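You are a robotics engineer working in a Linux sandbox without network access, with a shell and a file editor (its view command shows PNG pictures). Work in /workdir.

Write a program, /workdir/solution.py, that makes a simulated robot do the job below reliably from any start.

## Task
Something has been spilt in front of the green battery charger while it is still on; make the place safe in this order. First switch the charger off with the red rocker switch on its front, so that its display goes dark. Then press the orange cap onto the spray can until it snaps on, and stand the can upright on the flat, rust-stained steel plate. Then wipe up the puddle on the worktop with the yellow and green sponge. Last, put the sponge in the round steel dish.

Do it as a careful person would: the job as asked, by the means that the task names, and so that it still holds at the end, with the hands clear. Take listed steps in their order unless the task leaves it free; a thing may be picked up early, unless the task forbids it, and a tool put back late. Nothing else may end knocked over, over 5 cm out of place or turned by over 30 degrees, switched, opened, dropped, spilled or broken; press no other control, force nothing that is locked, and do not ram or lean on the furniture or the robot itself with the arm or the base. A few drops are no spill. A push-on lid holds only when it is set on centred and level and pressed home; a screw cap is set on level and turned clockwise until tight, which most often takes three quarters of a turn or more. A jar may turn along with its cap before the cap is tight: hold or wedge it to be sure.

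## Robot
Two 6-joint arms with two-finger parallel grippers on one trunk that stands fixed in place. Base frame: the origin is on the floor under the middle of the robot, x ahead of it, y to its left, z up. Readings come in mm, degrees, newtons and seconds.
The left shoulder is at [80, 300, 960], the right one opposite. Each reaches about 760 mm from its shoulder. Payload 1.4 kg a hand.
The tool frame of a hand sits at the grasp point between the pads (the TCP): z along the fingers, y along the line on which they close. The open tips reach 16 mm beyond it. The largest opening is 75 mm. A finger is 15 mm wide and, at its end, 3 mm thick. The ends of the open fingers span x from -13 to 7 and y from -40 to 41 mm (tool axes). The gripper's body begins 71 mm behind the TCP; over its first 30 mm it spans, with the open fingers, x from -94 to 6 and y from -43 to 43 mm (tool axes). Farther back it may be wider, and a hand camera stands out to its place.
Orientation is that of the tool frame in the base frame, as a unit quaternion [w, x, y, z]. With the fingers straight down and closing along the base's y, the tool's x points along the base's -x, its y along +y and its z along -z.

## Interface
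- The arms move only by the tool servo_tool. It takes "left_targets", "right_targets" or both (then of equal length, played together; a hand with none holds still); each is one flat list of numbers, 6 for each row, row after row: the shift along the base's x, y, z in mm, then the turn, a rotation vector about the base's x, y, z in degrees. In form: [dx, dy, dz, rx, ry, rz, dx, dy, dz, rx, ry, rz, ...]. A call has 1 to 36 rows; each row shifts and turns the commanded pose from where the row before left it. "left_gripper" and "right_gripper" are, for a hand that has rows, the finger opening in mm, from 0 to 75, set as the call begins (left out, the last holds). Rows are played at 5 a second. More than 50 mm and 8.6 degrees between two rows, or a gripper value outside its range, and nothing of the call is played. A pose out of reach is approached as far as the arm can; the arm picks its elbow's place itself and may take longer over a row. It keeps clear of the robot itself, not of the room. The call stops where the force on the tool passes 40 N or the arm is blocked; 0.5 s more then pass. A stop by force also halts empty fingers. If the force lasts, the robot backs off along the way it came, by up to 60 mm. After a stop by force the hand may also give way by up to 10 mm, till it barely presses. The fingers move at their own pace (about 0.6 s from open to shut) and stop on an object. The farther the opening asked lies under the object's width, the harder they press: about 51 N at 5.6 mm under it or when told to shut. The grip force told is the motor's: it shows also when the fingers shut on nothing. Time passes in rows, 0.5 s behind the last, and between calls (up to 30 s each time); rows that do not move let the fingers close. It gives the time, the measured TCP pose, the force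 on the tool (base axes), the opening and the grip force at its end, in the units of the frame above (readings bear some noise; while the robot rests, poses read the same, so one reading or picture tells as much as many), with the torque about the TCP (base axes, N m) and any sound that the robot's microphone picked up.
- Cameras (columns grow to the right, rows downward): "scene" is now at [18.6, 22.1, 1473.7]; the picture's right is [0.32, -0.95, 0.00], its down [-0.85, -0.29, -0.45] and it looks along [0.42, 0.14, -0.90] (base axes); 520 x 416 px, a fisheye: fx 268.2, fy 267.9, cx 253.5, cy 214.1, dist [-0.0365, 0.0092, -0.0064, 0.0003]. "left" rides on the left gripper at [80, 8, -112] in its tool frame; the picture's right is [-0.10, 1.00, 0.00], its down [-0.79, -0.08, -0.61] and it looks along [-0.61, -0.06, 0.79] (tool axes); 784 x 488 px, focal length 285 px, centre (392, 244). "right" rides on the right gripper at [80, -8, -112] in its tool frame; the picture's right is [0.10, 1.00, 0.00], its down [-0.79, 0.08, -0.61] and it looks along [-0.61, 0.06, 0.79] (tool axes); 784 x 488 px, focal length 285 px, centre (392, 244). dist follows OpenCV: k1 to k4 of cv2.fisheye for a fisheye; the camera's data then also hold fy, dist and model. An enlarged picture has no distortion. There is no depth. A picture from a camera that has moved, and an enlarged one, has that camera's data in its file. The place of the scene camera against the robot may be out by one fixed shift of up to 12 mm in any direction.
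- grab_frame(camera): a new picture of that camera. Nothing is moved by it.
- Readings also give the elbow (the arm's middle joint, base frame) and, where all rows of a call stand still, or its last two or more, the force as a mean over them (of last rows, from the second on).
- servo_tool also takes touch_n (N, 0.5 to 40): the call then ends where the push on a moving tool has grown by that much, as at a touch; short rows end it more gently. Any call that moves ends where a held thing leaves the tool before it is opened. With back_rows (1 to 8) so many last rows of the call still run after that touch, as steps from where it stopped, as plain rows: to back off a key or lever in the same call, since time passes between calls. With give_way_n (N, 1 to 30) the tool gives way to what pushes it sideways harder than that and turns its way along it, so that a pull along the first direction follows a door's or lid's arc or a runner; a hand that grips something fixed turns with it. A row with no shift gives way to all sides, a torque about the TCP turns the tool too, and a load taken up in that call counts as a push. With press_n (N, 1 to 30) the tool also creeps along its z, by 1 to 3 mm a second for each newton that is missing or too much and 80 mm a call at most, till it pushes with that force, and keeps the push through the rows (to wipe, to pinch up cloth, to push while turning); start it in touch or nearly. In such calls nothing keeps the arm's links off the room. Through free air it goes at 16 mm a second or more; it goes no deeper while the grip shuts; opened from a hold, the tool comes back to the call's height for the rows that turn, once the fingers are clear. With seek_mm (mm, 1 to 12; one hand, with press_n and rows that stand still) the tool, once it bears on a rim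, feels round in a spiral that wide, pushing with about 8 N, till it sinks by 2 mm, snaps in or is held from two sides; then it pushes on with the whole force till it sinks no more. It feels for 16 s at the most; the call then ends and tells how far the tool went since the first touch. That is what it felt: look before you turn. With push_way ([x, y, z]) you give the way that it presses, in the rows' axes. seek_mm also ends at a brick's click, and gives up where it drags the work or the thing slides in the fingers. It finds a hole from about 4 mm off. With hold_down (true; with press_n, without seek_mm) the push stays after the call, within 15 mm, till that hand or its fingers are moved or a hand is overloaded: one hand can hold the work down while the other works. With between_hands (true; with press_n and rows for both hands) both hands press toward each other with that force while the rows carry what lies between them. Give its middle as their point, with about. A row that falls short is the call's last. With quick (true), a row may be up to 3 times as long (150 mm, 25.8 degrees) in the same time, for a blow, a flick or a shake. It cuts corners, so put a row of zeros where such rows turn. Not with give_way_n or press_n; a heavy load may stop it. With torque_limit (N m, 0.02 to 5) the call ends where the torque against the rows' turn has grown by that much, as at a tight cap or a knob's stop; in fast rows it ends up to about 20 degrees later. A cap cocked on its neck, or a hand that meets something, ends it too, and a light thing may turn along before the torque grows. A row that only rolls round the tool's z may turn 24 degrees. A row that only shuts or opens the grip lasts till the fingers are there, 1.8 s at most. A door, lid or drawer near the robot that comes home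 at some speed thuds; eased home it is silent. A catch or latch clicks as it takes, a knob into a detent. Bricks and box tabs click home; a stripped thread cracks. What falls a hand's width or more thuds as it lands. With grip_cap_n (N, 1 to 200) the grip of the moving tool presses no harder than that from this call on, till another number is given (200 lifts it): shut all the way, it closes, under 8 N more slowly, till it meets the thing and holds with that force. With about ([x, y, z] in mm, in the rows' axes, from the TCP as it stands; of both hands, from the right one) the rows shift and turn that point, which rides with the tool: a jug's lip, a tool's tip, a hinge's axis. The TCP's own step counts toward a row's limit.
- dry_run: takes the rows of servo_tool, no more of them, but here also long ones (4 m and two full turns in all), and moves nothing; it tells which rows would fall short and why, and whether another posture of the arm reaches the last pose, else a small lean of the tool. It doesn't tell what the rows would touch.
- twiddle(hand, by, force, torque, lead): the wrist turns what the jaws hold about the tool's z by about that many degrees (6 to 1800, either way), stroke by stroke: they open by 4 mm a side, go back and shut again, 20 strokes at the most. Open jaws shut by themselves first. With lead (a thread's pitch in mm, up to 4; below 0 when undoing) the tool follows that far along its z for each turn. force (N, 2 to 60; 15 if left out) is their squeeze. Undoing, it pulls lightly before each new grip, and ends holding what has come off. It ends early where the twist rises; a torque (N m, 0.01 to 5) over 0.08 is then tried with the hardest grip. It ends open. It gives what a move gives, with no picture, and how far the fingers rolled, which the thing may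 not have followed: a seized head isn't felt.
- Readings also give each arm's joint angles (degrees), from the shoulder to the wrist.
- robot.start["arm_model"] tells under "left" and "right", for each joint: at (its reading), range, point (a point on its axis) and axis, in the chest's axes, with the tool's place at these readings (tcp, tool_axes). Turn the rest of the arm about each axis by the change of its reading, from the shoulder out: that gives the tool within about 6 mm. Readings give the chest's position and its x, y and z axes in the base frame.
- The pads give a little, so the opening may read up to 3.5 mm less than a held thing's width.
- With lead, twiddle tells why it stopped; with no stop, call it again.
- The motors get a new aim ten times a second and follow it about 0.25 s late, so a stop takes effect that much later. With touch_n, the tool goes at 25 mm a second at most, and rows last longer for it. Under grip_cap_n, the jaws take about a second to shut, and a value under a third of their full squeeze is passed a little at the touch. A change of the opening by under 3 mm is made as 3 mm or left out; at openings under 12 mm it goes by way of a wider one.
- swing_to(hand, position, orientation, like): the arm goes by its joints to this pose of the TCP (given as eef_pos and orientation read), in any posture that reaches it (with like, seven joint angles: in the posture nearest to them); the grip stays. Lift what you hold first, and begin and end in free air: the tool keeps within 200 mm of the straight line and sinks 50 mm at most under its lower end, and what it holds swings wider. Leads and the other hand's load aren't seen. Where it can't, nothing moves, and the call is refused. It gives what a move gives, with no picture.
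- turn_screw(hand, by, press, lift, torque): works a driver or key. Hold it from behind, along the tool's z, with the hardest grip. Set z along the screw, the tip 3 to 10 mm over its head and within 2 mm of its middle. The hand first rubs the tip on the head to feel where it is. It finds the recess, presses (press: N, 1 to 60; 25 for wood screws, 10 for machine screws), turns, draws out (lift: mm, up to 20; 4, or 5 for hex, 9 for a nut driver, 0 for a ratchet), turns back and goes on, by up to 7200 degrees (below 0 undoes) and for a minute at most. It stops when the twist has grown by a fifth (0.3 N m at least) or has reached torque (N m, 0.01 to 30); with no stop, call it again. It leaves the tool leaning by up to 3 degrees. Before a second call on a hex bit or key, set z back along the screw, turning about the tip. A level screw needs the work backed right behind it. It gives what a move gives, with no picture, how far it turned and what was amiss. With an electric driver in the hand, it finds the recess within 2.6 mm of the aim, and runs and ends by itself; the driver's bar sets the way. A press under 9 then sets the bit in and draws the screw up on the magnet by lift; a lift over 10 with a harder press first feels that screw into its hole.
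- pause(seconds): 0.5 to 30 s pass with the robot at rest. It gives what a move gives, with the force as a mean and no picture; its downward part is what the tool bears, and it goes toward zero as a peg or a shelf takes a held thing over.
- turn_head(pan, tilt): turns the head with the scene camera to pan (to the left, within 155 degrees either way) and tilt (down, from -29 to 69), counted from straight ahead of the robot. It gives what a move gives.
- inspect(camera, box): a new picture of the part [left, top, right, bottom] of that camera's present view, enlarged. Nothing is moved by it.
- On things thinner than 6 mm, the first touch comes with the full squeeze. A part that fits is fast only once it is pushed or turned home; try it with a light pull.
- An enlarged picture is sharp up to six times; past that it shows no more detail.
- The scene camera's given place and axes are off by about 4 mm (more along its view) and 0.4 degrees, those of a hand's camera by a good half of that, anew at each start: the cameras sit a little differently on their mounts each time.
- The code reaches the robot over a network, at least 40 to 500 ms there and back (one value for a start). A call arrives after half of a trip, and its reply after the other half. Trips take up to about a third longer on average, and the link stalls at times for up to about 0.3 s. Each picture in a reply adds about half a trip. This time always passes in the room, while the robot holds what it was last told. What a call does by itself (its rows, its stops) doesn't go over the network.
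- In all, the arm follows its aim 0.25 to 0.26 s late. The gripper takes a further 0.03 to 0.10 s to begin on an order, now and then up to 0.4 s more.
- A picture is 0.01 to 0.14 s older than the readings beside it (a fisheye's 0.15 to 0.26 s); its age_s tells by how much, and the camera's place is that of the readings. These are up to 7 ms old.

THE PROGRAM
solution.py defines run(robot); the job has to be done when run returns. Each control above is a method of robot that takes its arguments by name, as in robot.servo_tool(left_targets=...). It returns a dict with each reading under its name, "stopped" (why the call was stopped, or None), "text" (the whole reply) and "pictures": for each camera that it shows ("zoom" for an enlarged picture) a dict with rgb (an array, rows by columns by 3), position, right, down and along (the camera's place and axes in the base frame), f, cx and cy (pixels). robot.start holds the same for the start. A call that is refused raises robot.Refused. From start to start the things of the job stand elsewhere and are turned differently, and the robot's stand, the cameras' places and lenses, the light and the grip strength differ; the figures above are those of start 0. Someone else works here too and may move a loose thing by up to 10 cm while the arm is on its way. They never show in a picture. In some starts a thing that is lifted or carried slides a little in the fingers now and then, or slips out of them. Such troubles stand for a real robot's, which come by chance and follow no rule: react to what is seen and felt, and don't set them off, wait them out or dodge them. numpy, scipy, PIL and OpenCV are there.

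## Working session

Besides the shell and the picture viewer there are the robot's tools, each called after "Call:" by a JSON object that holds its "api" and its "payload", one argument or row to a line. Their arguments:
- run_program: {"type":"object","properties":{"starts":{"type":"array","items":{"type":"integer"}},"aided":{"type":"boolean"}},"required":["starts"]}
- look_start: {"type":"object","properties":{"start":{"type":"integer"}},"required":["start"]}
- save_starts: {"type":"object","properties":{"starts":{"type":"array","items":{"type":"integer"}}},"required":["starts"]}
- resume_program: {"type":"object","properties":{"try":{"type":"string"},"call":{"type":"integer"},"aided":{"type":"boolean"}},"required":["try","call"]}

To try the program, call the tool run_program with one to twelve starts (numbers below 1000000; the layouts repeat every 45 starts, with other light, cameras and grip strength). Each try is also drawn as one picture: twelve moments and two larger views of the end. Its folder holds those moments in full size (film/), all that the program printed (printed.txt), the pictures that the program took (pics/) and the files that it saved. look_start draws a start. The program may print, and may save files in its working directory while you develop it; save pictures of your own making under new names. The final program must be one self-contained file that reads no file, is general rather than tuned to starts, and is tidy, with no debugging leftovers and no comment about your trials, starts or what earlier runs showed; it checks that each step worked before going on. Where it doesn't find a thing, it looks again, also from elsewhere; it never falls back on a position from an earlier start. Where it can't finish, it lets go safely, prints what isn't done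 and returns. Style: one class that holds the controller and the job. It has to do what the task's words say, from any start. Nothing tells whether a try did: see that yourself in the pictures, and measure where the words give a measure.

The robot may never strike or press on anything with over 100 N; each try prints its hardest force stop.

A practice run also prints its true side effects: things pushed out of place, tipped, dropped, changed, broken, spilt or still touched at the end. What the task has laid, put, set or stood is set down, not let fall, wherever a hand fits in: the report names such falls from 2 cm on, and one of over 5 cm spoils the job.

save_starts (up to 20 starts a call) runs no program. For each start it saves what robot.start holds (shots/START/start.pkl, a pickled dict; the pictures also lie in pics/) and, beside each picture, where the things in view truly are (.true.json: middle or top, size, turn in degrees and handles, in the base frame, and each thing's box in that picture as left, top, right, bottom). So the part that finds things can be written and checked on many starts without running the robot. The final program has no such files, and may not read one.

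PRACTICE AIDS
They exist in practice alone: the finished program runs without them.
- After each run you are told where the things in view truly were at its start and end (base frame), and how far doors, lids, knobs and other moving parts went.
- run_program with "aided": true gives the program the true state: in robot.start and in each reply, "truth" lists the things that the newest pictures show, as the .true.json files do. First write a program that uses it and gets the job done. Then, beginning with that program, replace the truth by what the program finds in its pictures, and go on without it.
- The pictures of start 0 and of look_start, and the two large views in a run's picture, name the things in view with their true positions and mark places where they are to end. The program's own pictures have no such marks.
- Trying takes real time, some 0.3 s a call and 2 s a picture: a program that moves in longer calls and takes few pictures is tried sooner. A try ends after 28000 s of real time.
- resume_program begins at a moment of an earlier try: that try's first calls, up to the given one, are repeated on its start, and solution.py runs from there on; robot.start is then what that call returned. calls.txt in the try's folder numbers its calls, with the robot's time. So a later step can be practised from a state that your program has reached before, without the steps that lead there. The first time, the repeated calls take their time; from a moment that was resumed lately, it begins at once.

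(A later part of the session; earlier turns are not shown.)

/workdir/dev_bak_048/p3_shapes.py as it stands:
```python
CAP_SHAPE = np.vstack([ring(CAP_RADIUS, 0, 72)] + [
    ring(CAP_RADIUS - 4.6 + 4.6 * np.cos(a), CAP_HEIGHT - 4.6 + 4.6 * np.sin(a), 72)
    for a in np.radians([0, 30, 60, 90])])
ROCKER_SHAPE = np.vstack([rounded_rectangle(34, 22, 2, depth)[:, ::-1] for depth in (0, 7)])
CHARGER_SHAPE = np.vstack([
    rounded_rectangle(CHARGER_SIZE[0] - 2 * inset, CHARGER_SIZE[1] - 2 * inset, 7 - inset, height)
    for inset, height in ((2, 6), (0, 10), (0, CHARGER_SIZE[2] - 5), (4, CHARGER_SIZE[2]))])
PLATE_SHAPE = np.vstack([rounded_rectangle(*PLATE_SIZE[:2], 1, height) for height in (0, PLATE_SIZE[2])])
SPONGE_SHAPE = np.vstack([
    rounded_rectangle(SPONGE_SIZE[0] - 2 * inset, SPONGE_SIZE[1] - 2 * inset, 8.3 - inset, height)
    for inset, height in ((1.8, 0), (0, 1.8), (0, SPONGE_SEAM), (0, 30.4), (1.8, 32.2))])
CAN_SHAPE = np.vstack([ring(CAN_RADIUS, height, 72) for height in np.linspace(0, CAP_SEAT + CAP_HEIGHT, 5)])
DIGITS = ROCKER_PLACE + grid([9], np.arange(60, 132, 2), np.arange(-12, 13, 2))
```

```bash
cd /workdir && cat dev/p3_shapes.py dev/p4_arm.py dev/p5_find.py
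```

```text
CAP_SHAPE = np.vstack([ring(CAP_RADIUS, 0, 72)] + [
    ring(CAP_RADIUS - 5.95 + 5.3 * np.cos(a), CAP_HEIGHT - 5.3 + 5.3 * np.sin(a), 72)
    for a in np.radians([0, 22, 45, 68, 90])])
ROCKER_SHAPE = np.vstack([rounded_rectangle(34, 22, 2, depth)[:, ::-1] for depth in (0, 7)])
CHARGER_SHAPE = np.vstack([
    rounded_rectangle(CHARGER_SIZE[0] - 2 * inset, CHARGER_SIZE[1] - 2 * inset, 7 - inset, height)
    for inset, height in ((2, 6), (0, 10), (0, CHARGER_SIZE[2] - 5), (4, CHARGER_SIZE[2]))])
PLATE_SHAPE = np.vstack([rounded_rectangle(*PLATE_SIZE[:2], 1, height) for height in (0, PLATE_SIZE[2])])
SPONGE_SHAPE = np.vstack([
    rounded_rectangle(SPONGE_SIZE[0] - 2 * inset, SPONGE_SIZE[1] - 2 * inset, 8.3 - inset, height)
    for inset, height in ((1.8, 0), (0, 1.8), (0, SPONGE_SEAM), (0, 30.4), (1.8, 32.2))])
CAN_SHAPE = np.vstack([ring(CAN_RADIUS, height, 72) for height in np.linspace(0, CAP_SEAT + CAP_HEIGHT, 5)])
DIGITS = ROCKER_PLACE + grid([9], np.arange(60, 132, 2), np.arange(-12, 13, 2))


# ---------------------------------------------------------------- reach and clearance

def arm_foot(hand):
    return np.array([60.0, 300.0 * SIDE[hand], 960.0])


def arm_posture(hand, places, axes):
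    """Wrist, wrist pitch joint and elbow for tool poses, and the room left to the joints' limits."""
    foot = arm_foot(hand)
    wrist = places + axes @ [-44.0, 0.0, -166.4]
    out = unit((wrist - foot) * [1, 1, 0])
    across, fingers = np.cross(UP, out), axes[..., 2]
    sideways = np.sum(fingers * across, -1, keepdims=True)
    link = unit(fingers - sideways * across)
    pitch_joint, shoulder = wrist - 74 * link, foot + 20 * out
    ahead, above = np.sum((pitch_joint - shoulder) * out, -1), pitch_joint[..., 2] - foot[2]
    span = np.hypot(ahead, above)
    upper = np.arctan2(ahead, above) - np.arccos(np.clip((264 ** 2 + span ** 2 - 252.2 ** 2) / (528 * span), -1, 1))
    elbow = shoulder + 264 * (out * np.sin(upper)[..., None] + UP * np.cos(upper)[..., None])
    forearm = pitch_joint - elbow
    bend = wrap(np.degrees(np.arctan2(np.sum(link * out, -1), link[..., 2])
                           - np.arctan2(np.sum(forearm * out, -1), forearm[..., 2])) - 13.76)
    roll = np.degrees(np.arccos(np.clip(np.sum(np.cross(across, link) * axes[..., 0], -1), -1, 1)))
    room = np.min([516 - span, span - 150, 2 * (88 - np.abs(bend)), 2 * (118 - roll),
                   2 * (80 - np.degrees(np.arcsin(np.abs(sideways[..., 0]).clip(0, 1))))], 0)
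    return wrist, pitch_joint, elbow, np.minimum(room, np.linalg.norm((places - foot)[..., :2], axis=-1) - 245)


def arm_joints(hand, place, axes):
    """A point on each joint's axis and the axes, from the wrist to the shoulder."""
    wrist, pitch_joint, elbow, _ = arm_posture(hand, place, axes)
    out = unit((wrist - arm_foot(hand)) * [1, 1, 0])
    across = np.cross(UP, out)
    return (np.array([wrist, wrist, pitch_joint, elbow, arm_foot(hand) + 20 * out, arm_foot(hand)]),
            np.array([axes[:, 2], np.cross(across, unit(wrist - pitch_joint)), across, across, across, UP]))


def joint_turns(hand, old, new):
    """About how many degrees each joint turns between two near poses."""
    pivots, lines = arm_joints(hand, *old)
    rates = np.c_[np.radians(np.cross(lines, old[0] - pivots)), lines]
    return np.linalg.lstsq(rates.T, step_between(old, new), rcond=1e-3)[0]


def aim_for(hand, place, axes, force, senses):
    """The pose to command so that the soft joints, turning in these senses, hold a pose while it exerts a force."""
    pivots, lines = arm_joints(hand, place, axes)
    torques = np.sum(np.cross(place - pivots, force) * lines, 1) / 1000
    for pivot, line, lead in zip(pivots, lines, np.degrees(torques / JOINT_STIFFNESS) + senses * JOINT_LAG):
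        place, axes = pivot + turn(lead * line) @ (place - pivot), turn(lead * line) @ axes
    return place, axes


def hand_spheres(hand, opening):
    """Rows of x, y, z and radius, in tool axes, that cover the fingers, the body and the camera."""
    spheres = []
    for z, back, thick in ((13, -3, 3), (0, -13, 4), (-15, -21, 8), (-30, -33, 13), (-45, -52, 18), (-60, -88, 22)):
        for x in np.linspace(back + thick / 2, 6 - thick / 2, 2 + int(-back / 25)):
            spheres += [(x, side * (opening + thick) / 2, z, thick / 2) for side in (-1, 1)]
    spheres += [(x, y, z, 10) for x in (-84, -57, -31, -4) for y in (-34, -11, 11, 34) for z in (-80, -95)]
    spheres += [(-44, 0, -125, 36), (-44, 0, -166, 46), (83, 8 * SIDE[hand], -116, 16)]
    spheres += [(x, 5 * SIDE[hand], -122, 7) for x in (0, 15, 30, 45, 60)]
    return np.array(spheres, float)


def solid(middle, height, radius=0.0, size=(0.0, 0.0), yaw=0.0):
    """An upright obstacle on the worktop: a rectangle widened all round by a radius."""
    return np.array([middle[0], middle[1], 0.0]), turn([0, 0, yaw]), np.array(size) / 2, radius, WORKTOP + height


def distance_to(obstacle, points):
    middle, axes, half, radius, top = obstacle
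    outside = np.abs(((points - middle) @ axes)[..., :2]) - half
    flat = np.linalg.norm(np.maximum(outside, 0), axis=-1) + np.minimum(outside.max(-1), 0) - radius
    above = points[..., 2] - top
    return np.hypot(np.maximum(flat, 0), np.maximum(above, 0)) + np.minimum(np.maximum(flat, above), 0)


def in_sight(eye, points, obstacles, margin):
    """Which points no obstacle hides from an eye."""
    free, ways = np.ones(points.shape[:-1], bool), unit(eye - points)
    for obstacle in obstacles:
        near = free & (distance_to(obstacle, points) < 300)
        for length in range(0, 280, 10):
            free[near] = distance_to(obstacle, points[near] + length * ways[near]) > margin
            near &= free
    return free


def clearance(hand, places, axes, spheres, obstacles):
    """For each tool pose, the least gap of the hand and the forearm to the obstacles."""
    wrist, pitch_joint, elbow, _ = arm_posture(hand, places, axes)
    links = [pitch_joint + share * (elbow - pitch_joint) for share in (0, 0.2, 0.4, 0.6)] + [(wrist + pitch_joint) / 2]
    points = np.concatenate([places[:, None] + spheres[:, :3] @ axes.swapaxes(1, 2), np.stack(links, 1)], 1)
    radii = np.r_[spheres[:, 3], np.full(len(links), 42.0)]
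    return np.min([np.min(distance_to(obstacle, points) - radii, 1) for obstacle in obstacles], 0)


def between(start, goal, count):
    """Poses on the straight way from one pose to another, the first left out."""
    share = np.arange(1, count + 1)[:, None] / count
    return start[0] + share * (goal[0] - start[0]), turn(share * turn_between(start[1], goal[1])) @ start[1]


def solids_of(name, place, yaw):
    """The obstacles that stand for a thing."""
    shapes = {"charger": [(CHARGER_SIZE[2] + 3, 0, CHARGER_SIZE[:2]), (174, 8, (0, 120))],
              "can": [(140, 33), (CAN_HEIGHT, 18)], "cap": [(CAP_HEIGHT, 33)],
              "capped can": [(CAP_SEAT + CAP_HEIGHT, 33)],
              "plate": [(PLATE_SIZE[2], 0, PLATE_SIZE[:2])],
              "sponge": [(SPONGE_SIZE[2], 8, np.array(SPONGE_SIZE[:2]) - 16)],
              "dish": [(DISH_HEIGHT, DISH_RADIUS + 1)]}
    return [solid(place, *shape, yaw=yaw) for shape in shapes.get(name, [])]


def parking(hand):
    return np.array([240.0, 520 * SIDE[hand], 1110.0]), tool_axes(50 * SIDE[hand], 55)


# ---------------------------------------------------------------- finding things from above

def pixels_for(pic, area):
    """How many pixels an area in square mm covers at the worktop's distance."""
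    return area * (pic["f"] / 850) ** 2


def in_work_area(points):
    return (points[..., 0] > 330) & (points[..., 0] < 900) & (np.abs(points[..., 1]) < 620)


def standing(pic, colour, area, height):
    """For each patch of a colour in the work area, its points put at a height over the worktop."""
    patches = [at_height(pic, blob, WORKTOP + height) - height * UP
               for blob in blobs(pic[colour], pixels_for(pic, area))]
    return [patch for patch in patches if in_work_area(patch.mean(0))][:6]


def fit_standing(pic, outline, place, yaw=0.0, span=20, turns=0.01):
    steps, slack = np.arange(-span, span + 1, 2.5), (20, 20, 3, 0.01, 0.01, turns)
    found, axes, share = fit(pic, outline, place, turn([0, 0, yaw]), grid(steps, steps, [0]), slack)
    return at_height(pic, project(pic, found), place[2]), axes, share * (abs(found[2] - place[2]) < 35)


def coverage(pic, colour, points):
    return float(np.mean(sample(pic[colour], project(pic, points))))


def best_of(fits, least):
    """The best borne out of some fits that lie in the work area, if it is good enough."""
    return max((found for found in fits if found[2] >= least and in_work_area(found[0])),
               key=lambda found: found[2], default=None)


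def spot_cap(pic, outline=cap_outline, height=0.0):
    patches = standing(pic, "orange", 1200, height + CAP_HEIGHT / 2)
    fits, inside = [fit_standing(pic, outline, patch.mean(0)) for patch in patches], height * UP + 0.9 * CAP_SHAPE
    return best_of([found for found in fits if coverage(pic, "orange", found[0] + inside) > 0.8], 0.6)


def spot_capped_can(pic):
    return spot_cap(pic, capped_can_outline, CAP_SEAT)


def spot_can(pic):
    fits = []
    for patch in standing(pic, "orange", 120, BAND_TOP - 8):
        back = unit((patch.mean(0) - pic["position"]) * [1, 1, 0])
        found = fit_standing(pic, can_outline, patch.mean(0) + 20 * back, span=30)
        front = found[0] - CAN_RADIUS * back
        dome, belly = (np.linspace(*ends, 12)[:, None] * UP + front for ends in ((134, 150), (30, 85)))
        if coverage(pic, "orange", dome) < 0.3 and coverage(pic, "orange", belly) < 0.5:
            fits.append(found)
    return best_of(fits, 0.5)


def spot_charger(pic):
    fits = [fit_standing(pic, charger_outline, np.median(patch, 0), span=40, turns=15)
            for patch in standing(pic, "teal", 5000, CHARGER_SIZE[2])]
    return best_of(fits, 0.25)


def spot_sponge(pic):
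    fits = []
    for patch in standing(pic, "green", 1500, SPONGE_SIZE[2]):
        middle, size, angle = cv2.minAreaRect(np.float32(patch[:, :2]))
        yaw = angle + 90 * (size[1] > size[0])
        fits.append(fit_standing(pic, sponge_outline, np.array([*middle, WORKTOP]), yaw, turns=15))
    return best_of(fits, 0.55)


def from_above(pic, layer, height, cell):
    """A layer of the picture as a map of a level plane, and the map's points."""
    ahead, aside = np.arange(330, 900, cell), np.arange(-640, 640, cell)
    points = grid(ahead, aside, [WORKTOP + height]).reshape(len(ahead), len(aside), 3)
    pixels = project(pic, points)
    return sample(pic[layer], pixels), points, in_picture(pic, pixels, 3)


def spot_plate(pic):
    """The plate is the rectangle of its size that is best filled with steel and rust, with none round it."""
    metal, points, _ = from_above(pic, "plate", PLATE_SIZE[2], 3.0)
    rust = cv2.morphologyEx(from_above(pic, "rust", PLATE_SIZE[2], 3.0)[0], cv2.MORPH_OPEN, np.ones((3, 3)))
    stained = np.minimum(cv2.blur(rust, (33, 33)) / 0.04, 1)
    cells, guesses = 3 * grid(np.arange(-37, 38), np.arange(-37, 38), [0]), []
    for yaw in range(-90, 90, 6):
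        beyond = np.max(np.abs(cells @ turn([0, 0, yaw]))[:, :2] - np.array(PLATE_SIZE[:2]) / 2, 1).reshape(75, 75)
        border, margin = (beyond < 0) & (beyond > -25), (beyond > 3) & (beyond < 18)
        votes = stained * cv2.filter2D(metal, -1, np.float32(border / border.sum() - margin / margin.sum()))
        best = np.unravel_index(np.argmax(votes), votes.shape)
        guesses.append((float(votes[best]), yaw, points[best] - PLATE_SIZE[2] * UP))
    vote, yaw, place = max(guesses, key=lambda guess: guess[0])
    place, axes, share = fit_standing(pic, plate_outline, place, yaw, span=5, turns=5)
    return best_of([(place, axes, (vote + share) / 2)], 0.35)


def circle_votes(pic, radius, height, span):
    """For each point of the worktop, the share of a circle over it along which there is a sharp edge.

    Of the circle, so many degrees to either side of its far end count.
    """
    brightness = np.log(pic["value"] + 0.05)
    pic = dict(pic, detail=brightness - cv2.GaussianBlur(brightness, (0, 0), 2.5))
    detail, points, seen = from_above(pic, "detail", height, 1.5)
    seen = np.uint8(seen & (from_above(pic, "sponge", height, 1.5)[0] < 0.5))
    slope = [cv2.Sobel(detail, cv2.CV_32F, *way) / 8 for way in ((0, 1), (1, 0))]
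    strength = np.hypot(*slope) + 1e-6
    weight = np.minimum(strength / 0.06, 1) * cv2.erode(seen, np.ones((5, 5))) / strength ** 2
    x, y = np.mgrid[-55:56, -55:56] * 1.5
    arc = np.exp(-0.5 * ((np.hypot(x, y) - radius) / 1.5) ** 2) / np.maximum(x * x + y * y, 1)
    arc *= np.abs(wrap(np.degrees(np.arctan2(y, x)) - heading(pic["along"]))) <= span
    arc /= np.sum(arc * (x * x + y * y))
    pairs = (slope[0] ** 2 - slope[1] ** 2, x * x - y * y), (2 * slope[0] * slope[1], 2 * x * y)
    return sum(cv2.filter2D(np.float32(weight * a), -1, np.float32(arc * b), borderType=cv2.BORDER_CONSTANT)
               for a, b in pairs), points - height * UP


def spot_dish(pic):
    """The dish is the one place with edges along the circles of its rim and its floor, and grey metal inside."""
    rim, points = circle_votes(pic, DISH_RADIUS, DISH_HEIGHT, 110)
    votes = (rim + circle_votes(pic, DISH_RADIUS - 8.5, DISH_FLOOR - 4, 180)[0]) / 2
    best = np.unravel_index(np.argmax(votes), votes.shape)
    inside = points[best] + ring(30, DISH_HEIGHT)
    if coverage(pic, "saturation", inside) > 0.3 and coverage(pic, "sponge", inside) < 0.2:
        return None
    return best_of([(points[best], np.eye(3), float(votes[best]))], 0.33)


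def spot_edge(pic):
    """How far ahead the worktop begins: where the wooden front gives way to the pale top."""
    wood, points, seen = from_above(pic, "wood", 0, 2.0)
    wood = cv2.blur(wood, (1, 9))
    drop = (wood[:-10] - wood[10:]) * seen[:-10] * seen[10:] * (points[:-10, :, 0] < 600)
    drop = drop.sum(1) / max(seen.sum(1).max(), 1)
    return float(points[np.argmax(drop) + 5, 0, 0]) if drop.max() > 0.3 else None


def wet_points(pic, obstacles):
    """The patches of the worktop, as lists of points, that are bluer than the dry top round them."""
    image, points, free = from_above(pic, "image", 0, 1.5)
    free[free] = in_sight(pic["position"], points[free], obstacles, 8)
    red, green, blue = np.log(cv2.blur(image, (3, 3)) + 0.02).transpose(2, 0, 1)
    free &= np.abs(green - np.median(green[free])) < 0.6
    bluer, greener = (tint - np.median(tint[free]) for tint in ((green + blue) / 2 - red, green - red))
    wet = np.float32(free & (bluer > 0.07) & (greener > 0.04))
    return [points[blob[:, 1], blob[:, 0]] for blob in blobs(cv2.morphologyEx(wet, cv2.MORPH_OPEN, np.ones((2, 2))), 8)]
```

```bash
cd /workdir && sed -n 1,430p dev/p6_job.py
```

```text
# ---------------------------------------------------------------- the controller and the job

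OUTLINES = {"cap": cap_outline, "can": can_outline, "capped can": capped_can_outline, "rocker": rocker_outline,
            "charger": charger_side_outline, "sponge": sponge_outline}
SPOTTERS = {"charger": spot_charger, "can": spot_can, "cap": spot_cap, "capped can": spot_capped_can,
            "plate": spot_plate, "sponge": spot_sponge, "dish": spot_dish}
LOADS = {"cap": CAP_SHAPE[::9], "capped can": CAN_SHAPE[::9], "sponge": SPONGE_SHAPE[::3]}
# By how many degrees a picture may put a thing's lean right, where its outline tells little of that.
TILT_SLACK = {"can": 1.0, "capped can": 0.4}
# The height of each thing's middle, and the radius of a ball that holds it.
BALLS = {"cap": (23, 42), "can": (85, 95), "capped can": (85, 95), "rocker": (0, 25), "charger": (66, 150),
         "plate": (6, 95), "sponge": (16, 60), "dish": (21, 80)}


class Job:
    """Makes the place safe. All poses are kept in the frame in which the scene camera sees the things."""

    def __init__(self, robot):
        self.robot, self.now = robot, robot.start
        self.things, self.edge, self.puddle = {}, None, None
        self.head_view, self.mounts = None, {}
        self.heard, self.clicked, self.snapped = "", False, False
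        self.doubted, self.slide_limit = set(), 20
        self.dice = np.random.default_rng(0)
        self.load, self.held = dict.fromkeys(SIDE), dict.fromkeys(SIDE)
        self.aim = {hand: self.reading(hand) for hand in SIDE}
        self.force = {hand: np.zeros(3) for hand in SIDE}
        self.senses = {hand: np.zeros(6) for hand in SIDE}
        self.bias = {hand: np.zeros(6) for hand in SIDE}
        self.shift = {hand: np.zeros(3) for hand in SIDE}
        self.skew = {hand: np.eye(3) for hand in SIDE}

    # ------------------------------------------------------------ moving

    def reading(self, hand):
        """The tool's pose as the motors tell it."""
        w, x, y, z = self.now[hand + "_orientation"]
        return np.array(self.now[hand + "_eef_pos"], float), Rotation.from_quat([x, y, z, w]).as_matrix()

    def pose(self, hand):
        """The tool's pose, corrected by what its camera has seen."""
        place, axes = self.reading(hand)
        return place + self.shift[hand], self.skew[hand] @ axes

    def opening(self, hand):
        return self.now[hand + "_opening"]

    def servo(self, hand, aims, **options):
        """Plays rows that lead the commanded pose through some poses, and keeps track of where that ends."""
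        while aims:
            poses = [self.aim[hand]]
            for aim in aims:
                way = step_between(poses[-1], aim)
                count = int(max(np.linalg.norm(way[:3]) / 45, np.linalg.norm(way[3:]) / 8)) + 1
                poses += zip(*between(poses[-1], aim, count))
            rows = np.array([step_between(*pair) for pair in zip(poses, poses[1:37])]).round(4)
            self.now = self.robot.servo_tool(**{hand + "_targets": rows.ravel().tolist()}, **options)
            self.heard += str(self.now.get("heard", ""))
            self.aim[hand], aims = poses[len(rows)], poses[len(rows) + 1:]
            short = re.search(r"out of reach.*?row (\d+).*?short by ([\d.]+) mm and ([\d.]+) deg", self.now["text"])
            if self.now["stopped"]:
                self.aim[hand] = self.reading(hand)
                lost = re.search(r"row (\d+).*left the tool", self.now["stopped"])
                if lost and self.gripping(hand):
                    aims = poses[int(lost[1]) + 1:]
                elif rows.any():
                    raise RuntimeError(f"the {hand} arm was stopped ({self.now['stopped']})")
            elif short:
                row, (place, axes) = rows[int(short[1]) - 1], poses[int(short[1])]
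                missing = float(short[2]) + float(short[3])
                share = min(missing / (np.linalg.norm(row.reshape(2, 3), axis=1).sum() + 0.1), 1)
                self.aim[hand] = place - share * row[:3], turn(-share * row[3:]) @ axes
                aims = poses[int(short[1]) + 1:]
                if missing > 10:
                    raise RuntimeError(f"the {hand} arm does not reach so far")

    def grip(self, hand, opening):
        self.servo(hand, [self.aim[hand]] * 5, **{hand + "_gripper": opening})

    def follow(self, hand, path):
        """Leads the tool through poses, a row for each, exerting the force that goes with each."""
        old, aims, bias = self.reading(hand), [], self.bias[hand]
        for place, axes, force in path:
            new = place - self.shift[hand], self.skew[hand].T @ axes
            self.senses[hand] = np.clip(self.senses[hand] + joint_turns(hand, old, new) / 0.3, -1, 1)
            aims.append(aim_for(hand, new[0] + bias[:3], turn(bias[3:]) @ new[1], force, self.senses[hand]))
            old = new
        self.force[hand] = np.zeros(3)
        self.servo(hand, aims)
        self.force[hand] = np.array(path[-1][2], float)

    def line(self, hand, start, goal, step):
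        """The straight path between two poses, by so many mm a row."""
        way = step_between(start, goal)
        count = int(max(np.linalg.norm(way[:3]), 4.2 * np.linalg.norm(way[3:])) / step) + 1
        return [(*pose, self.force[hand]) for pose in zip(*between(start, goal, count))]

    def move(self, hand, place, axes=None, step=30.0):
        here = self.pose(hand)
        self.follow(hand, self.line(hand, here, (place, here[1] if axes is None else axes), step))

    def settle(self, hand, place, axes, way, within=1.8, step=15.0):
        """Comes to a pose along a direction; on a miss it comes again the same way, so that friction acts the same."""
        run_up, bias, short = (place - 14 * way, axes), self.bias[hand], 0.0
        for _ in range(4):
            path = self.line(hand, self.pose(hand), run_up, step)
            self.follow(hand, path + self.line(hand, run_up, (place, axes), 6))
            miss = step_between(self.pose(hand), (place, axes))
            if np.linalg.norm(miss[:3]) < within and np.linalg.norm(miss[3:]) < 0.6 * within:
                return
            if short > 7 and miss[:3] @ way > max(0.65 * short, 7):
                self.bias[hand] = bias
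                self.move(hand, place - (short + 14) * way, axes, step)
                raise RuntimeError(f"something is in the {hand} hand's way")
            short = miss[:3] @ way
            self.bias[hand] = np.clip(self.bias[hand] + 0.9 * miss, -BIAS_LIMIT, BIAS_LIMIT)
        if np.linalg.norm(miss[:3]) > within + 7:
            raise RuntimeError(f"the {hand} hand does not get to its place")

    def press(self, hand, way, depth, force):
        """Goes a few mm along a direction, builds up a force there without losing the pose, and eases off.

        If the arm is stopped meanwhile, the hand comes back to that pose without the force.
        """
        place, axes = self.pose(hand)
        path = [(place + d * way, axes, self.force[hand]) for d in np.linspace(0, depth, int(depth / 4) + 2)[1:]]
        shares = np.r_[np.arange(1, 13) / 12, 1, 1, 1, np.arange(8)[::-1] / 8]
        starts = np.where(np.arange(len(shares)) < 12, 1 - shares, 0)[:, None] * self.force[hand]
        path += [(place + depth * way, axes, push) for push in starts + shares[:, None] * force * way]
        self.heard = ""
        try:
            self.follow(hand, path)
        except RuntimeError:
            self.move(hand, place + depth * way, axes, 6)

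    def obstacles(self, *left_out):
        found = {"worktop": [solid([self.edge + 500, 0], 0, size=(1000, 3000))]}
        for name, (place, axes) in self.things.items():
            found[name] = solids_of(name, place, heading(axes[:, 0]))
        return [obstacle for name in found if name not in left_out for obstacle in found[name]]

    def spheres(self, hand):
        """Spheres in tool axes that cover the hand and what it holds."""
        spheres = hand_spheres(hand, self.opening(hand))
        if not self.load[hand]:
            return spheres
        points = self.held[hand][0] + LOADS[self.load[hand]] @ self.held[hand][1].T
        return np.vstack([spheres, np.c_[points, np.zeros(len(points))]])

    def room(self, hand, places, axes):
        return arm_posture(hand, places - self.shift[hand], axes)[3]

    def radial(self, hand, place):
        return heading(place - self.shift[hand] - arm_foot(hand))

    def eased(self, hand, place, axes):
        """A pose on the way to the work, turned as little as it takes to give the joints room."""
        turns = grid(np.arange(0, 21, 4), np.arange(-16, 17, 4)) @ np.array([level(self.radial(hand, place) - 90), UP])
        frames = turn(turns) @ axes
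        gap = clearance(hand, np.tile(place, (len(frames), 1)), frames, self.spheres(hand), self.obstacles())
        room = self.room(hand, place, frames)
        score = np.minimum(room, 16) + np.minimum(gap, 20) - 0.3 * np.linalg.norm(turns, axis=1)
        return place, frames[np.argmax(score)]

    def travel(self, hand, place, axes, step=30.0):
        """Goes to a pose by the two stops that keep the hand and its load best clear of everything and in reach."""
        ends, obstacles, spheres = (self.pose(hand), (place, axes)), self.obstacles(), self.spheres(hand)

        def stops(detour):
            return [(p + row[:3], turn(row[3:]) @ a) for (p, a), row in zip(ends, detour) if row.any()] + [ends[1]]

        def cost(detour):
            legs = list(zip([ends[0], *stops(detour)], stops(detour)))
            lengths = np.array([np.linalg.norm(step_between(*leg) * [1, 1, 1, 3, 3, 3]) for leg in legs])
            counts = np.int32(lengths / 15) + 1
            places, frames = (np.vstack(part) for part in zip(*(between(*leg, n) for leg, n in zip(legs, counts))))
            tight = np.maximum(40 - clearance(hand, places, frames, spheres, obstacles), 0) / 13
            short = np.maximum(14 - self.room(hand, places, frames), 0) / 4
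            return 60 * len(legs) + np.repeat(lengths / counts, counts) @ (1 + tight ** 4 + short ** 4)

        heights = np.array([end[0][2] for end in ends])
        detours = [np.zeros((2, 6))]
        for rise, back in grid([0, 30, 60, 100, 150, 200], [0, 50, 110]):
            shifts = np.outer(max(heights.max(), heights.min() + rise) - heights, UP)
            detours.append(np.c_[shifts - [back * unit(a[:, 2] * [1, 1, 0]) for _, a in ends], np.zeros((2, 3))])
        least, best = min(((cost(detour), detour) for detour in detours), key=lambda pair: pair[0])
        free = [1, 1, 1, 0, 0, 0.25] if self.load[hand] else [1, 1, 1, 0.25, 0.25, 0.25]
        for count, spread in enumerate(np.linspace(50, 10, 200)):
            detour = best.copy()
            detour[count % 2] += spread * self.dice.standard_normal(6) * free
            least, best = min((least, best), (cost(detour), detour), key=lambda pair: pair[0])
        for stop in stops(best):
            self.settle(hand, *stop, np.zeros(3), 9, step)

    def unfold(self):
        """Brings both hands up from in front of the bench and out of the scene camera's view."""
        x, y, z, w = Rotation.from_matrix(tool_axes(0, 20)).as_quat().tolist()
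        for hand, side in SIDE.items():
            for _ in range(8):
                with contextlib.suppress(self.robot.Refused):
                    self.now = self.robot.swing_to(hand=hand, position=[270, 310 * side, 1000],
                                                   orientation=[w, x, y, z], like=[0, -23, 0, 119, 64, 90, 0])
                    self.aim[hand] = self.reading(hand)
                    self.move(hand, *parking(hand))
                    break

    def park(self, hand):
        """Takes the hand out of the scene camera's view, keeping what it holds upright."""
        (place, axes), here = parking(hand), self.pose(hand)
        if self.load[hand]:
            axes = turn([0, 0, heading(axes[:, 1]) - heading(here[1][:, 1])]) @ here[1]
        if self.edge and apart(place, here[0]) > 40:
            self.travel(hand, place, axes)

    # ------------------------------------------------------------ seeing

    def turn_head(self, pan, tilt):
        self.now = self.robot.turn_head(pan=pan, tilt=tilt)
        self.head_view = self.robot.grab_frame(camera="scene")["pictures"]["scene"]

    def mount(self, hand):
        """A hand camera's whole view, in tool axes."""
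        if hand not in self.mounts:
            place, axes = self.reading(hand)
            pic = self.robot.grab_frame(camera=hand)["pictures"][hand]
            self.mounts[hand] = carried(pic, axes.T, -axes.T @ place)
        return self.mounts[hand]

    def look(self, camera, middle, radius):
        """An enlarged picture of the ball round a point."""
        if camera == "scene":
            view = self.head_view
        else:
            place, axes = self.pose(camera)
            view = carried(self.mount(camera), axes, place)
        way = unit(middle - view["position"])
        across = unit(np.cross(view["down"], way))
        rim = project(view, middle + ring(radius, 0) @ np.array([across, np.cross(way, across), way]))
        size = np.array(view["rgb"].shape[1::-1])
        low = np.clip(rim.min(0), 0, size - 40)
        box = [int(v) for v in (*low, *np.clip(rim.max(0), low + 40, size))]
        pic = self.robot.inspect(camera=camera, box=box)["pictures"]["zoom"]
        if camera != "scene":
            pic = carried(pic, self.skew[camera], place - self.skew[camera] @ self.reading(camera)[0])
        return develop(pic)

    def survey(self, *names):
        """Finds everything on the worktop anew; looks on, also from elsewhere, for the things named."""
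        found = {}
        for pan, tilt in HEAD_POSES:
            self.turn_head(pan, tilt)
            for aside in (0, 340, -340):
                pic = self.look("scene", np.array([620, aside, WORKTOP + 40]), 260)
                self.edge = self.edge or spot_edge(pic)
                for name, spot in SPOTTERS.items():
                    seen = spot(pic)
                    if seen and (name not in found or seen[2] > found[name][2]):
                        found[name] = seen
            if self.edge and all(name in found for name in names):
                break
        found = {name: seen[:2] for name, seen in found.items()}
        self.things.update(found)
        for name in names:
            if name not in found:
                raise RuntimeError(f"the {name} is not to be seen")
        if not self.edge:
            raise RuntimeError("the worktop's edge is not to be seen")
        self.things = found

    def recheck(self, near, *left_out):
        """Tells which loose things round a point the scene camera shows, past the arm, to have been moved."""
        pic, moved = self.look("scene", near, 260), []
        for name, (place, _) in list(self.things.items()):
            if name not in ("charger", "rocker", *left_out) and apart(place, near) < 250:
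                seen = SPOTTERS[name](pic)
                if seen and seen[2] > 0.45 and 20 < apart(seen[0], place) < 130:
                    self.things[name] = seen[:2]
                    moved.append(name)
        return moved

    def doubt(self, name):
        """Breaks a step off, once for each thing, so that a thing that seems to have been moved is sought anew."""
        if name not in self.doubted:
            self.doubted.add(name)
            raise RuntimeError(f"the {name} seems to have been moved")

    def raised(self, name, height):
        """Puts right the place of a thing that stands so high over the worktop."""
        (place, axes), eye = self.things[name], self.head_view["position"]
        self.things[name] = place + (eye - place) * height / (eye[2] - place[2]), axes
        return self.things[name][0]

    def measure(self, pic, name, place, axes, span, least=0.42, slides=(0, 0, 0)):
        """A thing's pose in a hand camera's picture, sought within span mm of a guess, or where it may have slid."""
        tilt = TILT_SLACK.get(name, 3) * (1 if span > 12 else 0.4)
        steps = np.linspace(-span, span, min(int(span), 36) + 1)
        depths = steps[::9] if 20 < span < 50 else [0]
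        way = unit(place + BALLS[name][0] * axes[:, 2] - pic["position"])
        across = unit(np.cross(pic["down"], way))
        shifts = grid(steps, steps, depths) @ np.array([across, np.cross(way, across), way])
        shifts = (shifts[:, None] + slides).reshape(-1, 3)
        place, axes, share = fit(pic, OUTLINES[name], place, axes, shifts, (20, 20, 20, tilt, tilt, 3))
        if share < least:
            raise RuntimeError(f"the {name} is not where it was")
        return place, axes

    def register(self, hand, name, seen):
        """Corrects the hand's pose so that a thing which its camera has seen is where it is known to stand."""
        if name != "rocker" and apart(seen[0], self.things[name][0]) > 22:
            self.doubt(name)
        tool = self.pose(hand)[0]
        fix = np.eye(3) if name == "rocker" else swing(seen[1][:, 2], UP)
        self.skew[hand] = fix @ self.skew[hand]
        self.shift[hand] = self.shift[hand] + self.things[name][0] - tool - fix @ (seen[0] - tool)
        self.things[name] = self.things[name][0], fix @ seen[1] if name == "sponge" else self.things[name][1]

    def sight(self, hand, name, span):
        """Sets the hand right by the thing it is coming to, if all round that is still in its place."""
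        place, axes = self.things[name]
        for other in self.recheck(place, name):
            self.doubt(other)
        pic = self.look(hand, place + BALLS[name][0] * UP, BALLS[name][1] + span)
        self.register(hand, name, self.measure(pic, name, place, axes, span))

    # ------------------------------------------------------------ holding

    def gripping(self, hand):
        return self.opening(hand) > 15 and self.now[hand + "_grip_force"] > 1.2

    def take_up(self, hand, name, opening):
        """Shuts the fingers on a thing."""
        self.grip(hand, opening)
        if not self.gripping(hand):
            raise RuntimeError(f"the fingers did not shut on the {name}")
        self.load[hand] = name
        self.note_held(hand, self.things.pop(name))

    def note_held(self, hand, pose):
        place, axes = self.pose(hand)
        self.held[hand] = axes.T @ (pose[0] - place), axes.T @ pose[1]

    def held_pose(self, hand):
        place, axes = self.pose(hand)
        return place + axes @ self.held[hand][0], axes @ self.held[hand][1]

    def check_held(self, hand):
        """Makes sure that the load is still there, and measures how it lies in the fingers where that shows."""
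        name, (place, axes) = self.load[hand], self.held_pose(hand)
        if not self.gripping(hand):
            raise RuntimeError(f"the {name} has slipped out of the fingers")
        if name == "sponge":
            return
        pic = self.look(hand, place + BALLS[name][0] * axes[:, 2], BALLS[name][1] + 14)
        with contextlib.suppress(RuntimeError):
            if name == "cap":
                self.note_held(hand, self.measure(pic, name, place, axes, 14))
            else:
                inward = unit((pic["position"] - place) * [1, 1, 0])
                slides = grid(np.arange(-63, 8, 7), np.arange(-5, 26, 5)) @ np.array([UP, inward])
                seen = self.measure(pic, name, place, axes, 4, slides=slides)
                if not -5 < seen[0][2] - place[2] < 8:
                    self.note_held(hand, seen)

    def pose_for_held(self, hand, foot, yaw=0.0):
        """The tool's pose with which its load stands upright at a place, turned by so many degrees."""
        (place, axes), held = self.pose(hand), self.held_pose(hand)
        fix = turn([0, 0, yaw]) @ swing(held[1][:, 2], UP)
        return foot + fix @ (place - held[0]), fix @ axes

    def place_held(self, hand, foot, within, yaw=0.0):
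        self.settle(hand, *self.pose_for_held(hand, foot, yaw), -UP, within, 12)

    def turn_outward(self, hand, place):
        """The turn about the vertical that makes the fingers point away from the shoulder at a place."""
        return wrap(self.radial(hand, place) + 90 - heading(self.pose(hand)[1][:, 1]))

    def set_down(self, hand, foot):
        """Lowers the load until it bears on what is under it, lets it go and draws the hand away."""
        self.place_held(hand, foot + 10 * UP, 3.5)
        self.press(hand, -UP, 10, 2.5 if self.load[hand] == "capped can" else 1)
        self.release(hand)

    def release(self, hand):
        name, pose = self.load[hand], self.held_pose(hand)
        self.grip(hand, 75)
        self.load[hand], self.things[name] = None, pose
        place, axes = self.pose(hand)
        away = 36 * UP if name == "sponge" else -95 * unit(axes[:, 2] * [1, 1, 0])
        self.move(hand, place + away, step=12)

    def free_spots(self, near, radius, *left_out):
        """Dry places on the worktop with so much room round them, the nearest to a point first."""
        spots = grid(self.edge + np.arange(radius + 10, 240, 15), near[1] + np.arange(-150, 151, 15), [WORKTOP])
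        gaps = [distance_to(obstacle, spots) for obstacle in self.obstacles("worktop", *left_out)]
        if self.puddle is not None:
            gaps.append(np.linalg.norm(spots[:, None] - self.puddle[::10], axis=2).min(1))
        spots = spots[np.min(gaps, 0) > radius]
        return spots[np.argsort(np.linalg.norm((spots - near)[:, :2], axis=1))]

    # ------------------------------------------------------------ the charger

    def find_rocker(self):
        place, axes = self.things["charger"]
        place = place + axes @ ROCKER_PLACE
        steps = np.arange(-20, 21, 2.0)
        place, _, share = fit(self.look("scene", place, 70), rocker_outline, place, axes @ turn([0, 12, 0]),
                              grid([0], steps, steps) @ axes.T, (0.01, 20, 20, 0.01, 0.01, 0.01))
        if share < 0.4:
            raise RuntimeError("the rocker switch is not to be seen")
        self.things["rocker"] = place, axes @ turn([0, 12, 0])
        return place, axes

    def press_rocker(self, hand):
        """Presses the lower half of the rocker with the shut fingers until it clicks."""
        rocker, front = self.find_rocker()
        inward, spot = front[:, 0], rocker + front @ [-2, 0, -10]
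        choices = grid(np.arange(-20, 51, 5), np.arange(50, 86, 5), np.arange(-100, 101, 20))
        axes = front @ np.array([tool_axes(*choice) for choice in choices])
        fingers = axes[..., 2]
        stations = [spot + 4 * inward - 16 * fingers, spot - 10 * inward - 30 * fingers, spot - 76 * fingers]
        spheres, obstacles = hand_spheres(hand, 0), self.obstacles("charger")
        gap = np.min([clearance(hand, places, axes, spheres, obstacles) for places in stations], 0)
        room = np.minimum(self.room(hand, stations[0], axes), self.room(hand, spot - 136 * fingers, axes))
        seen = np.mean([in_sight(spot + axes @ [80, 0, -back], np.tile(rocker, (len(axes), 1)), obstacles, margin)
                        for back in (188, 248) for margin in (5, 15)], 0)
        score = np.minimum(gap, room).clip(None, 30) - 0.02 * np.abs(choices[:, 2]) - 8 * (1 - seen)
        score[fingers @ inward < 0.6] = 0
        if score.max() < 3:
            raise RuntimeError("there is no free way to the rocker switch")
        axes = axes[np.argmax(score)]
```

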